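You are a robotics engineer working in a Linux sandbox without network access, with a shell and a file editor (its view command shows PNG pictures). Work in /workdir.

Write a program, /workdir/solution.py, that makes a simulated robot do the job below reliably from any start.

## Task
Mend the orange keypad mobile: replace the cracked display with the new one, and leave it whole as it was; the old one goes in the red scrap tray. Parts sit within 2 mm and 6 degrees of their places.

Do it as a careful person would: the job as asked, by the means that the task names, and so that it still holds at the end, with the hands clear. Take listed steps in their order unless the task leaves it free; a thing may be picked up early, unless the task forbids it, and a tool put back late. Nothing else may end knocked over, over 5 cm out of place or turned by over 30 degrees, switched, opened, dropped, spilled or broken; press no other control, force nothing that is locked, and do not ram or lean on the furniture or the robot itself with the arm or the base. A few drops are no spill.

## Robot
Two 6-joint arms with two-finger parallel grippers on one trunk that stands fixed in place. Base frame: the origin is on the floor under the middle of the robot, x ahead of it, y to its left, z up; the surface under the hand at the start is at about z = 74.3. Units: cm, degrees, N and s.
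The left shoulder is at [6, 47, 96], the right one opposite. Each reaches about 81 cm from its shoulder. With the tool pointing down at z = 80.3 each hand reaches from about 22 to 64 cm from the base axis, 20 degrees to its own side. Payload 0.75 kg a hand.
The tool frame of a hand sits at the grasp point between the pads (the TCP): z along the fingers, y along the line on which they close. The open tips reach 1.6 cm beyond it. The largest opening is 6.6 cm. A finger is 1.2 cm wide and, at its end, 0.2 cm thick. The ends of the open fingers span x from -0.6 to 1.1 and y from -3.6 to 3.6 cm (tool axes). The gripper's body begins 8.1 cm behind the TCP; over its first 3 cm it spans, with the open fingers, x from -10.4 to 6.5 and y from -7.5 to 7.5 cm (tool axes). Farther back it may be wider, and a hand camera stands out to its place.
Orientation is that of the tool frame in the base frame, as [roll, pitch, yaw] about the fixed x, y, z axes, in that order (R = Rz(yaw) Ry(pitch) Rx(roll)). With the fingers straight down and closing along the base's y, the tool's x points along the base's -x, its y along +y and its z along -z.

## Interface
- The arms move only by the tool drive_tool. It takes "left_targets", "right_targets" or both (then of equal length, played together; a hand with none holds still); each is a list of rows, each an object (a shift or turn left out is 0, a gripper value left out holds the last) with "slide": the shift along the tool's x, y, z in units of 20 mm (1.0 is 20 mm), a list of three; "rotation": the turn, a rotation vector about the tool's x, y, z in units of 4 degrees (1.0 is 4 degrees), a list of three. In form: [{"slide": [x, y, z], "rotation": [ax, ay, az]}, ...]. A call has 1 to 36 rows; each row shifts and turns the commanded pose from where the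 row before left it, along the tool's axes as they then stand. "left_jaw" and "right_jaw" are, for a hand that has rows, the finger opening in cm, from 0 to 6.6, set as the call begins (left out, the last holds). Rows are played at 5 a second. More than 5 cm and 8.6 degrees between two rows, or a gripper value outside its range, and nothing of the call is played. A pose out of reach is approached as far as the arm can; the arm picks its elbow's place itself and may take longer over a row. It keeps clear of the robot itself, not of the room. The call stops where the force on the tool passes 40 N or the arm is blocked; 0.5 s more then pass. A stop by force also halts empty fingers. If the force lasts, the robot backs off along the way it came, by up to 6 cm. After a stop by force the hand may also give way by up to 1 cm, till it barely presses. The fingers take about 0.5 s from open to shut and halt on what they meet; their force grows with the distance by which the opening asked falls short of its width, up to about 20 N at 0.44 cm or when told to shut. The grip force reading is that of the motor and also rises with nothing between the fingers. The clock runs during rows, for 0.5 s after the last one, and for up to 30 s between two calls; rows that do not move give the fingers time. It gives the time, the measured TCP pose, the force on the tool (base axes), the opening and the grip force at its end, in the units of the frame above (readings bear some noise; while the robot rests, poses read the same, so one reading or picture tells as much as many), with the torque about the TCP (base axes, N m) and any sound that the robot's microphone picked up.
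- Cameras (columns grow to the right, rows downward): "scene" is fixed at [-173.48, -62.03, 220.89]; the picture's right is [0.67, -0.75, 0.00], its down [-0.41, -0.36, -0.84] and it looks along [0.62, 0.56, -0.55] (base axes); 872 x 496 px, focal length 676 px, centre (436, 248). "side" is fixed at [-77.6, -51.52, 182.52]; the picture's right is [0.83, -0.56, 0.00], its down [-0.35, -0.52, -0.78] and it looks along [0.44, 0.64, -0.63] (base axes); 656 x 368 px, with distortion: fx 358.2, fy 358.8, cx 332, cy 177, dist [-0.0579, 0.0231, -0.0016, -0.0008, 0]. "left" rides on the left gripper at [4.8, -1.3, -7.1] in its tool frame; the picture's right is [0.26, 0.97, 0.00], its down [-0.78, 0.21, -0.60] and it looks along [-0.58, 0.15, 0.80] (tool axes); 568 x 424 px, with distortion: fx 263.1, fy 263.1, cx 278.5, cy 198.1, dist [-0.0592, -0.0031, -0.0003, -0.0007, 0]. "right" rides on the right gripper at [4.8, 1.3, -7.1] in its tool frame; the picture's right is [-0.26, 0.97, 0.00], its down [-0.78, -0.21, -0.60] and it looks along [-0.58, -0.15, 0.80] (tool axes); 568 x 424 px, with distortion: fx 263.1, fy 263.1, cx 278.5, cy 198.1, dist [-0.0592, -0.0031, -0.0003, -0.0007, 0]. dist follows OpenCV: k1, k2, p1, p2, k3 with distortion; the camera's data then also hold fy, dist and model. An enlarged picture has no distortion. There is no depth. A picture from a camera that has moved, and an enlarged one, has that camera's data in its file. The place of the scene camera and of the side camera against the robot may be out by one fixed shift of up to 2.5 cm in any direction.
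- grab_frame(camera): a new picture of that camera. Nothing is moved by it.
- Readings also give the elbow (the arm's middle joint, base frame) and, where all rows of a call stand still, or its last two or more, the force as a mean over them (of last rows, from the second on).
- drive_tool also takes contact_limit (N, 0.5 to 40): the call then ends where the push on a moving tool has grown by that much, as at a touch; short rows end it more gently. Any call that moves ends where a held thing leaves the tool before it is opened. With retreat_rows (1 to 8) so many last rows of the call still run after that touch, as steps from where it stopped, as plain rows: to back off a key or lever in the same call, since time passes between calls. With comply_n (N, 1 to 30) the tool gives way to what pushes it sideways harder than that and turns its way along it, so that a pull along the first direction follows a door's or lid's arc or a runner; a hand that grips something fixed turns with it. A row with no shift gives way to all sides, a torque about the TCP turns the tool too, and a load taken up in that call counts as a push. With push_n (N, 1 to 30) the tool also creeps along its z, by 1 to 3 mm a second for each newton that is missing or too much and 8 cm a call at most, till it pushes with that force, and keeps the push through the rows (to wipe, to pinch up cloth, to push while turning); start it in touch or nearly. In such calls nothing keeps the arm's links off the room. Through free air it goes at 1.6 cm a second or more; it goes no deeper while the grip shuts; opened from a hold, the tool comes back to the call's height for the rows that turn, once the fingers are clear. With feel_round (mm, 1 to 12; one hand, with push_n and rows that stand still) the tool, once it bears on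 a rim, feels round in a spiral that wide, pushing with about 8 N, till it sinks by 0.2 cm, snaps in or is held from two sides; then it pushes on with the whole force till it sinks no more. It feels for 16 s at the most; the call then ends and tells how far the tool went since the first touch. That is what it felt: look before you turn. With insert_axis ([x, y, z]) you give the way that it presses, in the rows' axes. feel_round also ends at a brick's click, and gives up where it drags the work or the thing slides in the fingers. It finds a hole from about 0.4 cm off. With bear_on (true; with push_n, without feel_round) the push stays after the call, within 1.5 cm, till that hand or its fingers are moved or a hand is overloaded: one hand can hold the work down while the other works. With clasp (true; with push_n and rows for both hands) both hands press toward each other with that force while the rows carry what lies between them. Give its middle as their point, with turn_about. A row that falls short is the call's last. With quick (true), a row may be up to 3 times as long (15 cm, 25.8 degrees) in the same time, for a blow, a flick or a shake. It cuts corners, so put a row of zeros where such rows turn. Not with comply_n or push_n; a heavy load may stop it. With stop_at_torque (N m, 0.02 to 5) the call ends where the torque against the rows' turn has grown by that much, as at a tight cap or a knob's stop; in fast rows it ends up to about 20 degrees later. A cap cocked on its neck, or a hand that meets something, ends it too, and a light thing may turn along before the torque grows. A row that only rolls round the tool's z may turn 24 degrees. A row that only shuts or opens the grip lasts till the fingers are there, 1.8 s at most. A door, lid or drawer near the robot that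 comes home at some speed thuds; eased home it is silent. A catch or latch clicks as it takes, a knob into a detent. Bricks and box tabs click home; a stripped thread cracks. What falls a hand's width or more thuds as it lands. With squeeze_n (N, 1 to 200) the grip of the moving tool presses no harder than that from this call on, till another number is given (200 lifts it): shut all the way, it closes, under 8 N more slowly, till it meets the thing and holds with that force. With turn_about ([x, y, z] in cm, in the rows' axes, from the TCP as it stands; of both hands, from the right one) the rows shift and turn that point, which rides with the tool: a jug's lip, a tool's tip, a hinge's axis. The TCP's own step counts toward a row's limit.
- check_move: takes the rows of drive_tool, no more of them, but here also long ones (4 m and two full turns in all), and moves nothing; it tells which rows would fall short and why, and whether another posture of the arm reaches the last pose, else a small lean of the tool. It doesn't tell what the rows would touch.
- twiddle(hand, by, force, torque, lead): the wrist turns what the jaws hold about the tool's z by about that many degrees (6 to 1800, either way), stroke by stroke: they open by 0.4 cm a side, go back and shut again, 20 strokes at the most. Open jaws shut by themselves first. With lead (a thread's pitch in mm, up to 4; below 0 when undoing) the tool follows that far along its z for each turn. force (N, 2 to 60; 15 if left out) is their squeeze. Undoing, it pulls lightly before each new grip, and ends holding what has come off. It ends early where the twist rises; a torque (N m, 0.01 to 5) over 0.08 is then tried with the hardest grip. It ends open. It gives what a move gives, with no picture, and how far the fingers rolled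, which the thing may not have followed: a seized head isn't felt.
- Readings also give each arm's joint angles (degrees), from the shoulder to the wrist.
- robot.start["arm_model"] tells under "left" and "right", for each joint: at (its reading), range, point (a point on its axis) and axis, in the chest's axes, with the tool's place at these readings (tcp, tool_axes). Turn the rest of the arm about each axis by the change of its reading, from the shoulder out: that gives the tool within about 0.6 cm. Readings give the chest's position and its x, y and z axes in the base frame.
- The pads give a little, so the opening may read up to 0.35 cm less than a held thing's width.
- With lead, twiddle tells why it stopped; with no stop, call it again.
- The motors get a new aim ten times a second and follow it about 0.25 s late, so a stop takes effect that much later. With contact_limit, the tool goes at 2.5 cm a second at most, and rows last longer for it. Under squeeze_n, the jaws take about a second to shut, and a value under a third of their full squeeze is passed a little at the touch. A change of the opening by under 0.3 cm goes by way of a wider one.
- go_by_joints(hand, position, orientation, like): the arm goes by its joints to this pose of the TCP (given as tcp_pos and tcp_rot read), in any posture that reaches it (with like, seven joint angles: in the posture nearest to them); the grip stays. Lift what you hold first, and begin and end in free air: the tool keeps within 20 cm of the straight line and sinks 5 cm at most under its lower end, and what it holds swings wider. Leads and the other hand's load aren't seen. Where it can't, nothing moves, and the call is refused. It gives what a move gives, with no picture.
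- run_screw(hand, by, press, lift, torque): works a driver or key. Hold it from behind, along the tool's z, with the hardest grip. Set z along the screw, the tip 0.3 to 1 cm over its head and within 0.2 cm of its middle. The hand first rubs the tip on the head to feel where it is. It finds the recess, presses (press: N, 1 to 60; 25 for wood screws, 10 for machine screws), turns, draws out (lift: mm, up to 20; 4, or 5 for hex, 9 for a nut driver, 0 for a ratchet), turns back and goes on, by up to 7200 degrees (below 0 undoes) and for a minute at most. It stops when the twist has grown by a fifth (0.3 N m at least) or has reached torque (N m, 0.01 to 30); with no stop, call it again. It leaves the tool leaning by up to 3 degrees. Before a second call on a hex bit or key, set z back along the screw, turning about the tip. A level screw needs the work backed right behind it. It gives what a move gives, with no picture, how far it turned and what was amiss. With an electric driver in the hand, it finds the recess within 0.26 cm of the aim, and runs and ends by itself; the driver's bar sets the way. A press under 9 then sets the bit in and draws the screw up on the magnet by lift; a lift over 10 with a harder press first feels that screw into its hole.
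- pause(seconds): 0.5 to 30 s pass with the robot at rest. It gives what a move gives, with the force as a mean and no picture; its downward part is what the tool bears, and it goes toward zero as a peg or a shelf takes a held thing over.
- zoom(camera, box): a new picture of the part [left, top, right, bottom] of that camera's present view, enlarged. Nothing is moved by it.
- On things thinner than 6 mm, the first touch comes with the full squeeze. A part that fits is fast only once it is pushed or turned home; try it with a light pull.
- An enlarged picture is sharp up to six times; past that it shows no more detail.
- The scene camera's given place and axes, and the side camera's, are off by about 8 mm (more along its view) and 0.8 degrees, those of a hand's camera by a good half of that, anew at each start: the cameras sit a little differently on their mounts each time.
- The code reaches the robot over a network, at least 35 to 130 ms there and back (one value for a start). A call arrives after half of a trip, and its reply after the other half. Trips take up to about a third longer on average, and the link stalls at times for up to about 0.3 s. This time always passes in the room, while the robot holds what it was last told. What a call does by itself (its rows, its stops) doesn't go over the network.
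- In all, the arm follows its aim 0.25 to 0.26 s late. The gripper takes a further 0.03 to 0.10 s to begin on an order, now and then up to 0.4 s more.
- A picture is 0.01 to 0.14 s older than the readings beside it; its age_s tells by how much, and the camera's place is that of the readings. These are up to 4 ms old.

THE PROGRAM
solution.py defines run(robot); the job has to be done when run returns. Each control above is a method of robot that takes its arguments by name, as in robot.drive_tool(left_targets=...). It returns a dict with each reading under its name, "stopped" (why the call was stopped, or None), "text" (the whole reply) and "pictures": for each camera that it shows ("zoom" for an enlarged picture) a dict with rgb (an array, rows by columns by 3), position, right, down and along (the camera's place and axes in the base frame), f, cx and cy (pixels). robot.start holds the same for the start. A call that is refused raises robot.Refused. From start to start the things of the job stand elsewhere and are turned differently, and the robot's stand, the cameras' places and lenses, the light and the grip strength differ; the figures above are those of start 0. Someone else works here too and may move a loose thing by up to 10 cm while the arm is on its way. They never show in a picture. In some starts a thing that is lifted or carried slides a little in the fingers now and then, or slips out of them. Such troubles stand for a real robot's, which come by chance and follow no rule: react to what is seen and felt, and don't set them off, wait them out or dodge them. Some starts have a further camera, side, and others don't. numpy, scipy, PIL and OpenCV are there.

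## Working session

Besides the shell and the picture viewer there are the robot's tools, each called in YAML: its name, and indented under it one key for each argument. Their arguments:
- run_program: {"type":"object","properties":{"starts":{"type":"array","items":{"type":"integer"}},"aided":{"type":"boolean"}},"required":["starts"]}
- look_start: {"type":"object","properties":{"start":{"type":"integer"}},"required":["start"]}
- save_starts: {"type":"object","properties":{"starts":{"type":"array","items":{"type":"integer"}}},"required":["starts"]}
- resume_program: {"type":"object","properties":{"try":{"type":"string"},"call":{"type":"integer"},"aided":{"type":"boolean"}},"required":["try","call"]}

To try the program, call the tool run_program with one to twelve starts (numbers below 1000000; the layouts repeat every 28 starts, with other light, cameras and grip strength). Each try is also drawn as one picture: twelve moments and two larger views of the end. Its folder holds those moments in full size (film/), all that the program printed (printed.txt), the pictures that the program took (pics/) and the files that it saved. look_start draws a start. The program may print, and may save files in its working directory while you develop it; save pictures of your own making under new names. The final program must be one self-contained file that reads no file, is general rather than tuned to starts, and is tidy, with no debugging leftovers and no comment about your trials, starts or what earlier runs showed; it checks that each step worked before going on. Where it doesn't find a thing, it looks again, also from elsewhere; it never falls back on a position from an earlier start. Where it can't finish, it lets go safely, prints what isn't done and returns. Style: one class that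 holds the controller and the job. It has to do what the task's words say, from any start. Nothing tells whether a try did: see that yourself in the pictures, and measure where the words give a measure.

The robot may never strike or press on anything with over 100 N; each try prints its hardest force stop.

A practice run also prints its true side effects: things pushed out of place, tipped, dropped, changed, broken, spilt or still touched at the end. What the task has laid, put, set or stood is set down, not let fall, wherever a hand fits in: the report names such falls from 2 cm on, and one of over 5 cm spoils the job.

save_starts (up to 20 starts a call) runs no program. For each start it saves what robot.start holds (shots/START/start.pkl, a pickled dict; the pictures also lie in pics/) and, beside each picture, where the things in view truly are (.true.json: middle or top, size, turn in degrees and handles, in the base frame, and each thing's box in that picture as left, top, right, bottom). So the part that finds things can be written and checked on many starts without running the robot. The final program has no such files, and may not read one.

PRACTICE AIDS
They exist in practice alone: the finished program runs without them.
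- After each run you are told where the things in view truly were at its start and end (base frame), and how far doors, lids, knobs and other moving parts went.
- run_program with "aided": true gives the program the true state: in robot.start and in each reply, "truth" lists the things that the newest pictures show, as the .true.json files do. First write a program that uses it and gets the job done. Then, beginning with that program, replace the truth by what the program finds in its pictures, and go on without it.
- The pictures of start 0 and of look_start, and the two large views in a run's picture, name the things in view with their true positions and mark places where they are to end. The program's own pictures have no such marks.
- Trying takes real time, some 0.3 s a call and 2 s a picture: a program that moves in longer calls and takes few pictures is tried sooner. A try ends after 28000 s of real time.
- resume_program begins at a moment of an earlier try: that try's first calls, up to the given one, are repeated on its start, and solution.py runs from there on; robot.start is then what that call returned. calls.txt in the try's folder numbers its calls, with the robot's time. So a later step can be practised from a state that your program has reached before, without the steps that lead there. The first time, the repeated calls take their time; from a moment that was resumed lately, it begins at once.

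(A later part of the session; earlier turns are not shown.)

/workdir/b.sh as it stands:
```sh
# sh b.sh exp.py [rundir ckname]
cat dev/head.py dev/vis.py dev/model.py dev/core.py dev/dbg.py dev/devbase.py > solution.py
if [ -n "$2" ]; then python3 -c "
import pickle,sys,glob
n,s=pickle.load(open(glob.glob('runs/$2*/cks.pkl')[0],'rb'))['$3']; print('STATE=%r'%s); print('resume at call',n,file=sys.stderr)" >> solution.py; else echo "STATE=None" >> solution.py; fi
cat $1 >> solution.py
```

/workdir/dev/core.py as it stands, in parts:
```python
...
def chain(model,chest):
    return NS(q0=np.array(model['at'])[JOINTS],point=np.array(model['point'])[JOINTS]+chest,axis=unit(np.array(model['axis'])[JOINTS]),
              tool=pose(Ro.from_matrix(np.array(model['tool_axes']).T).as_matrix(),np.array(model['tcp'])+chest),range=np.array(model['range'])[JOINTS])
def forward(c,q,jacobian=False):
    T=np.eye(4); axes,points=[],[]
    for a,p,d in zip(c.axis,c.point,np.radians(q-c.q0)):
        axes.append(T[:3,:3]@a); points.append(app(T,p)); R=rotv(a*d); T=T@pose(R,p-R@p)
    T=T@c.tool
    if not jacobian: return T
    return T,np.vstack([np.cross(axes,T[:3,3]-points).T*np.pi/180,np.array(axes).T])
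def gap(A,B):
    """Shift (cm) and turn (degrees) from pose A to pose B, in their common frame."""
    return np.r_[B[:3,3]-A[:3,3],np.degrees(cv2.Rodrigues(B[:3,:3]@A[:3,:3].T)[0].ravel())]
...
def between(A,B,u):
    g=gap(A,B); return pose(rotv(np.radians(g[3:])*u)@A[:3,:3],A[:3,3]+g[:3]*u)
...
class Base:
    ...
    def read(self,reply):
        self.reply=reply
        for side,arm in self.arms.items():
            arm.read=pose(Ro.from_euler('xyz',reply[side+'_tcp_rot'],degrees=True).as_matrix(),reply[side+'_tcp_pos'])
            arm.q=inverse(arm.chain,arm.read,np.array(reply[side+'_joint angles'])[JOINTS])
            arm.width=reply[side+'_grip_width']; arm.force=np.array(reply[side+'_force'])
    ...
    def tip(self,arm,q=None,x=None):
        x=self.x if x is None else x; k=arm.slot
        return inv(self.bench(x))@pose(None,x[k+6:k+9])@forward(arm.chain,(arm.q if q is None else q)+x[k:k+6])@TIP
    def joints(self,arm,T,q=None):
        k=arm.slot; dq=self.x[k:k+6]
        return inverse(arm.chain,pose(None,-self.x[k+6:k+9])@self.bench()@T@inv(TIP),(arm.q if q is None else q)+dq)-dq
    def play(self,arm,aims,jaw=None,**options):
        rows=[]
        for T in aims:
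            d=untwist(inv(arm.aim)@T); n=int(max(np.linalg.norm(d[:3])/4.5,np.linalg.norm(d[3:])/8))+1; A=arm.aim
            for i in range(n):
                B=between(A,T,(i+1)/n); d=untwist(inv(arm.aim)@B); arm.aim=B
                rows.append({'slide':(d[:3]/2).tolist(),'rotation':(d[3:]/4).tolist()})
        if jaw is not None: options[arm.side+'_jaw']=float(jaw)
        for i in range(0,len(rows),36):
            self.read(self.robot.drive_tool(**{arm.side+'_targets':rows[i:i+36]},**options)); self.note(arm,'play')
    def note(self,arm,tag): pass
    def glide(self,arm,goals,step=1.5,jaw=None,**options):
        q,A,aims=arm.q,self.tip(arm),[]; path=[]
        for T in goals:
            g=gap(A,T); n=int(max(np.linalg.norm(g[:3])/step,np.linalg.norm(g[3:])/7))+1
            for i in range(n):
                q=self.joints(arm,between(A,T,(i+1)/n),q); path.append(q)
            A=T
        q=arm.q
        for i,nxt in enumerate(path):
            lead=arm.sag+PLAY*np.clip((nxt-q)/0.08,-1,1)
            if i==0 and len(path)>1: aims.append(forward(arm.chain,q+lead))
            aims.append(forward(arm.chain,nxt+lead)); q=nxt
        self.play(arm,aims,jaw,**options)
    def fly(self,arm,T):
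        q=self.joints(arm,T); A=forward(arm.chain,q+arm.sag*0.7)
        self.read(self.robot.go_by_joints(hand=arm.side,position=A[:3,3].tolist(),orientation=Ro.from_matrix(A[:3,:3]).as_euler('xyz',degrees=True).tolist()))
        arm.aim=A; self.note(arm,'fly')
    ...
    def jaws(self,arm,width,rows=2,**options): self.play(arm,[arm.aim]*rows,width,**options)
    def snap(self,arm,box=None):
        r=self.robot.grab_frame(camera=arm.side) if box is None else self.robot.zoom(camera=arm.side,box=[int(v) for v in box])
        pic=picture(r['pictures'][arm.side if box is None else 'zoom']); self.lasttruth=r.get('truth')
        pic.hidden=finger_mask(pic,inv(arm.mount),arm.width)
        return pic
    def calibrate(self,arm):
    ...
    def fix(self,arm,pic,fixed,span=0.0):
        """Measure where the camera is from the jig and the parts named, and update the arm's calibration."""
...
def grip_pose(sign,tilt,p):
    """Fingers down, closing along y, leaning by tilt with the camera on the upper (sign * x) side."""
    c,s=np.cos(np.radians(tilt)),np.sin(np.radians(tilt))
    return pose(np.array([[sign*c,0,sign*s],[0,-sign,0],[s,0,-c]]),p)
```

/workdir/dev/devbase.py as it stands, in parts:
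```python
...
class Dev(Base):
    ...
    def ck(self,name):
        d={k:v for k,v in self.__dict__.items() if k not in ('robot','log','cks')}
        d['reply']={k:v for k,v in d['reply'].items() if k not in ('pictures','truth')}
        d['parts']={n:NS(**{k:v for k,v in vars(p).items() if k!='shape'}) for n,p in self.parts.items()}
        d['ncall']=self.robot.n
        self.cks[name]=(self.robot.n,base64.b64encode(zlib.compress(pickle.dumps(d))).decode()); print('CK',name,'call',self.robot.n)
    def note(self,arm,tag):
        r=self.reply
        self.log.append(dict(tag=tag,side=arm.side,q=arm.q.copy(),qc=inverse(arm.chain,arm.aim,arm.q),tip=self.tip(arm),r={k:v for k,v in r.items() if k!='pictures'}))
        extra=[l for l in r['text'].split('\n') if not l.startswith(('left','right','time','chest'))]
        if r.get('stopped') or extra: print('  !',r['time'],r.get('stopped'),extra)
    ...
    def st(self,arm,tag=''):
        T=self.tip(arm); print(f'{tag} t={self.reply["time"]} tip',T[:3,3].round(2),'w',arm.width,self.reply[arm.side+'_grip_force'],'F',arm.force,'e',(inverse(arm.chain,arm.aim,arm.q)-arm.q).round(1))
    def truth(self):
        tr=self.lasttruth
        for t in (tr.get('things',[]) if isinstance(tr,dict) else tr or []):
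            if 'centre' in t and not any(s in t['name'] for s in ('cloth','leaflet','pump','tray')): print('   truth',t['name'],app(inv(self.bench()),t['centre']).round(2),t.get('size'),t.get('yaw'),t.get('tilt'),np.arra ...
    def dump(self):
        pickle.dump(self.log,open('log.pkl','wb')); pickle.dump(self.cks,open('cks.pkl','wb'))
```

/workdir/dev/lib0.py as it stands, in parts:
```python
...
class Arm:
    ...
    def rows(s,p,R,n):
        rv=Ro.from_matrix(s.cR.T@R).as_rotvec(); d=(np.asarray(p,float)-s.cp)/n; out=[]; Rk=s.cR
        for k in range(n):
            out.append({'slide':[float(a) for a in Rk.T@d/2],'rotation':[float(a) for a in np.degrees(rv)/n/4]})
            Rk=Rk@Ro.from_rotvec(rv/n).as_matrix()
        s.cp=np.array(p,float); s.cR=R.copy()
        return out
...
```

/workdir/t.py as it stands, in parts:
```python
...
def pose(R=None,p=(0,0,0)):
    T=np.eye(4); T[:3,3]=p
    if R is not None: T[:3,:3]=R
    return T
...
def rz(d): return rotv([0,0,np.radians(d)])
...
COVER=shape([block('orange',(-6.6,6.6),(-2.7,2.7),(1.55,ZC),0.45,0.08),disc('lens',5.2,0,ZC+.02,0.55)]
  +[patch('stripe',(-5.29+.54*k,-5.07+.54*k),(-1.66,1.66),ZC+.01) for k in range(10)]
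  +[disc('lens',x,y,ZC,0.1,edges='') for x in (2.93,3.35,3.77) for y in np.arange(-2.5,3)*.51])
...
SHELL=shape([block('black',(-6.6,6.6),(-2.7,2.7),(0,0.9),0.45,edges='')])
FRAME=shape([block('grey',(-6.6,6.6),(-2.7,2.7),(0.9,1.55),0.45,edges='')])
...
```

View /workdir/m.png

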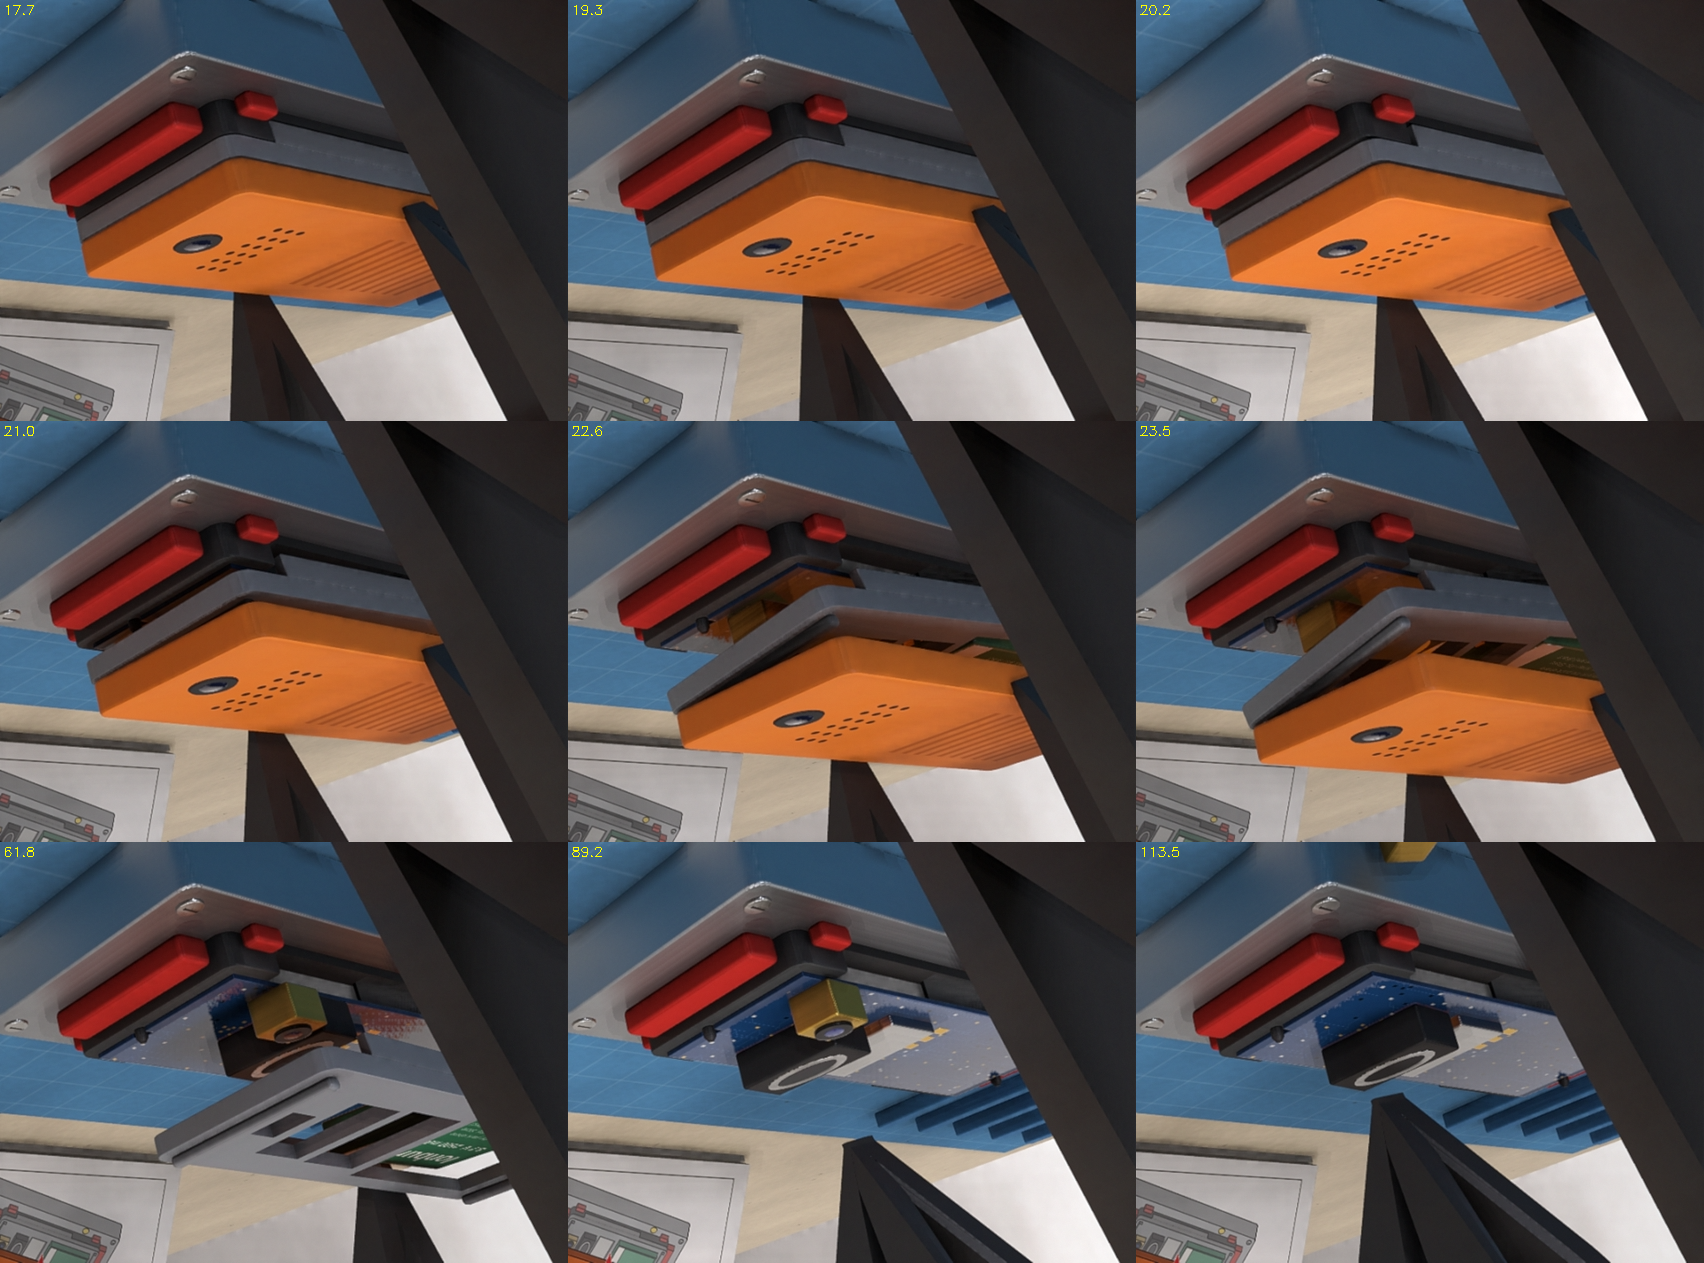

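```bash
cd /workdir; python3 - <<'E'
s=open('dev/core.py').read()
s=s.replace("""            self.read(self.robot.drive_tool(**{arm.side+'_targets':rows[i:i+36]},**options)); self.note(arm,'play')
""","""            self.read(self.robot.drive_tool(**{arm.side+'_targets':rows[i:i+36]},**options))
            reset='now the measured' in self.reply['text']
            if reset: arm.aim=arm.read.copy()
            self.note(arm,'play')
            if reset or self.reply['stopped']: return False
        return True
""")
s=s.replace("""                q=self.joints(arm,between(A,T,(i+1)/n),q); path.append(q)
""","""                q=self.joints(arm,between(A,T,(i+1)/n),q); path.append(q)
                if q[2]<20 or q[1]>arm.chain.range[1,1]-2: raise RuntimeError('out of reach')
""")
s=s.replace("        self.play(arm,aims,jaw,**options)\n    def fly","        return self.play(arm,aims,jaw,**options)\n    def fly")
open('dev/core.py','w').write(s)
s=open('dev/devbase.py').read()
s=s.replace("('left','right','time','chest')","('left_','right_','time','chest','stops so far','left joints','right joints')")
s=s[:s.index("    def truth(self):")]+'''    def true(self):
        tr=self.lasttruth; out={}
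        for t in (tr.get('things',[]) if isinstance(tr,dict) else tr or []):
            for key,word in (('cover','back cover'),('frame','middle frame'),('board','main board'),('battery','battery'),('speaker','speaker'),('camera','camera module'),('old','cracked'),('new','new display'),('shell','front shell'),('tray','scrap tray')):
                if 'centre' in t and word in t['name']: out[key]=t
        return out
    def truth(self,*names):
        o=np.array(self.origin)
        print('   T',' | '.join(f"{k} {o[1]-t['centre'][1]:.1f},{t['centre'][0]-o[0]:.1f} z{t['foot_top_z'][0]-76.3:.1f}..{t['foot_top_z'][1]-76.3:.1f} y{t['yaw']+90:.0f} t{t.get('tilt')}" for k,t in self.true().items() if (k in names if names else k not in ('shell','tray','new'))))
    def aid(self):
        self.lasttruth=self.robot.start['truth']; self.origin=self.true()['shell']['centre'][:2]; self.x[:4]=[*self.origin,76.3,-90]
'''+s[s.index("    def dump(self):"):]
open('dev/devbase.py','w').write(s)
E
cat > dev/e11.py <<'E'
def goto(S,arm,G,tol=.12,tries=3,step=.6,**k):
    for _ in range(tries):
        S.glide(arm,[G],step,**k)
        if np.abs(S.tip(arm)[:3,3]-G[:3,3]).max()<tol: break
def pull(S,L,height,inc=.25,most=16):
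    G=S.tip(L); q0=L.q.copy(); way=np.clip((S.joints(L,pose(None,(0,0,.5))@G)-q0)/.15,-1,1); out=[]
    for k in range(most):
        q=S.joints(L,pose(None,(0,0,inc*k))@G)+L.sag+PLAY*way
        S.play(L,[forward(L.chain,q)]); d=gap(G,S.tip(L))
        out.append(f"{inc*k:.2f}:({d[0]*10:.1f},{d[1]*10:.1f},{d[2]*10:.1f})"+'P'*S.reply['text'].count('pop'))
        if d[2]>height: break
    print('  pull',' '.join(out))
def run(robot):
    S=Dev(robot); L=S.arms['left']; R=S.arms['right']
    try:
        S.aid()
        S.parts=dict(shell=NS(shape=SHELL,T=np.eye(4)),frame=NS(shape=FRAME,T=np.eye(4)),cover=NS(shape=COVER,T=np.eye(4)))
        S.fly(R,grip_pose(-1,0,(34,-10,20))@pose(rz(90)))
        S.fly(L,grip_pose(1,15,(0,-13,9)))
        S.calibrate(L)
        S.fix(L,S.snap(L),['cover'],2.5)
        S.glide(L,[grip_pose(1,15,(0,0,8))]); S.fix(L,S.snap(L),['cover'],.8)
        S.glide(L,[grip_pose(1,15,(0,0,3.3))]); S.fix(L,S.snap(L),['cover'],.3)
        S.ck('cover')
        goto(S,L,grip_pose(1,15,(0,0,1.9))); S.st(L,'down')
        S.play(L,[forward(L.chain,L.q+L.sag)]*5,0); S.st(L,'shut'); z=S.tip(L)[2,3]
        pull(S,L,1.0); S.snap(L); S.truth()
        to=(-2,-17); zt=z-3.5
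        S.glide(L,[grip_pose(1,15,(0,0,z+1.8)),grip_pose(1,15,(*to,z+1.5)),grip_pose(1,15,(*to,zt+.8))])
        S.glide(L,[grip_pose(1,15,(*to,zt-.2))],.3); S.jaws(L,6.6,3); del S.parts['cover']
        S.glide(L,[grip_pose(1,15,(*to,3)),grip_pose(1,15,(0,-6,6)),grip_pose(1,15,(1,0,6))]);  S.fix(L,S.snap(L),[],.5); S.truth(); S.snap(L,(130,0,450,260))
        S.ck('small')
        S.glide(L,[grip_pose(1,15,(0,0,3))]); S.fix(L,S.snap(L),[],.3)
        goto(S,L,grip_pose(1,15,(0,0,.9))); S.st(L,'down')
        S.play(L,[forward(L.chain,L.q+L.sag)]*5,0); S.st(L,'shut')
        pull(S,L,1.5,.3); S.snap(L); S.truth()
    finally: S.dump()
E
sh b.sh dev/e11.py; python3 - <<'E'
import json,glob,pickle
for s in range(28):
    d=json.load(open(f'shots/{s}/pics/000_scene.true.json')); d=d['things'] if isinstance(d,dict) else d
    g=lambda w:[t for t in d if w in t['name'] and 'centre' in t]
    print(s,[ (t['centre'][:2]) for w in ('back cover',) for t in g(w)],[(t['centre'],t['yaw'],t['tilt']) for t in g('new display')],[(t['centre'][:2],t['yaw']) for t in g('scrap')])
print(pickle.load(open('shots/0/start.pkl','rb'))['arm_model']['left']['range'])
E
```

```text
0 [[45.0, 4.0]] [([51.1, -11.9, 75.1], -89.0, 13)] [([38.8, -16.1], 89.0)]
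1 [[45.0, 4.0]] [([53.0, -8.8, 74.6], -72.0, 0)] [([32.0, -16.0], -93.0)]
2 [[45.0, 4.0]] [([48.3, -10.1, 74.6], -93.0, 0)] [([32.0, -16.0], -93.0)]
3 [[45.0, 14.0]] [([36.9, 5.0, 74.6], -78.0, 0)] [([32.0, -6.0], -93.0)]
4 [[45.0, 4.0]] [([44.3, -15.7, 75.3], -77.0, 17)] [([32.0, -16.0], -93.0)]
5 [[50.0, 9.0]] [([50.1, -10.1, 75.4], -88.0, 0)] [([37.0, -11.0], -93.0)]
6 [[45.0, 9.0]] [([51.0, -4.9, 74.6], -113.0, 0)] [([32.0, -11.0], -93.0)]
7 [[45.0, 4.0]] [([50.7, -11.9, 75.1], -94.0, 13)] [([37.6, -14.2], 88.0)]
8 [[45.0, 4.0]] [([43.0, -13.7, 75.0], -94.0, 13)] [([32.0, -16.0], -93.0)]
9 [[45.0, 4.0]] [([49.4, -18.7, 75.1], -102.0, 10)] [([32.0, -16.0], -93.0)]
10 [[45.0, 4.0]] [([54.8, -8.8, 74.6], -91.0, 0)] [([32.0, -16.0], -93.0)]
11 [[45.0, -1.0]] [([41.4, -22.7, 74.6], -97.0, 0)] [([32.0, -21.0], -93.0)]
12 [[45.0, 4.0]] [([51.3, -12.0, 75.2], -103.0, 14)] [([32.0, -16.0], -93.0)]
13 [[45.0, -1.0]] [([44.4, -15.9, 75.0], -109.0, 9)] [([32.0, -21.0], -93.0)]
14 [[45.0, 4.0]] [([43.1, -17.9, 75.1], -113.0, 12)] [([32.0, -16.0], -93.0)]
15 [[45.0, -1.0]] [([41.0, -20.0, 74.6], -86.0, 0)] [([32.0, -21.0], -93.0)]
16 [[50.0, -6.0]] [([55.8, -19.8, 74.6], -91.0, 0)] [([44.1, -25.9], -90.0)]
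17 [[45.0, 9.0]] [([51.3, -5.2, 75.0], -123.0, 10)] [([32.0, -11.0], -93.0)]
18 [[45.0, 4.0]] [([49.2, -11.6, 75.1], -95.0, 11)] [([32.0, -16.0], -93.0)]
19 [[45.0, -1.0]] [([52.8, -20.7, 75.1], -100.0, 12)] [([32.0, -21.0], -93.0)]
20 [[45.0, -1.0]] [([49.2, -14.7, 74.9], -53.0, 6)] [([32.0, -21.0], -93.0)]
21 [[50.0, -6.0]] [([57.7, -18.9, 74.6], -57.0, 0)] [([43.0, -26.9], 95.0)]
22 [[50.0, -6.0]] [([52.9, -28.4, 75.1], -90.0, 12)] [([37.0, -26.0], -93.0)]
23 [[45.0, 14.0]] [([49.1, 0.2, 74.6], -82.0, 0)] [([32.0, -6.0], -93.0)]
24 [[45.0, -6.0]] [([50.7, -22.0, 75.1], -100.0, 12)] [([32.0, -26.0], -93.0)]
25 [[45.0, 4.0]] [([44.7, -12.2, 75.2], -78.0, 14)] [([32.0, -16.0], -93.0)]
26 [[45.0, -6.0]] [([37.4, -14.3, 74.6], -73.0, 0)] [([32.0, -26.0], -93.0)]
27 [[45.0, 4.0]] [([44.8, -18.3, 75.1], -82.0, 11)] [([32.0, -16.0], -93.0)]
[[-175.0, 175.0], [-104.0, 70.0], [0.0, 0.0], [2.0, 178.0], [-175.0, 175.0], [-105.0, 126.0], [-175.0, 175.0]]
```

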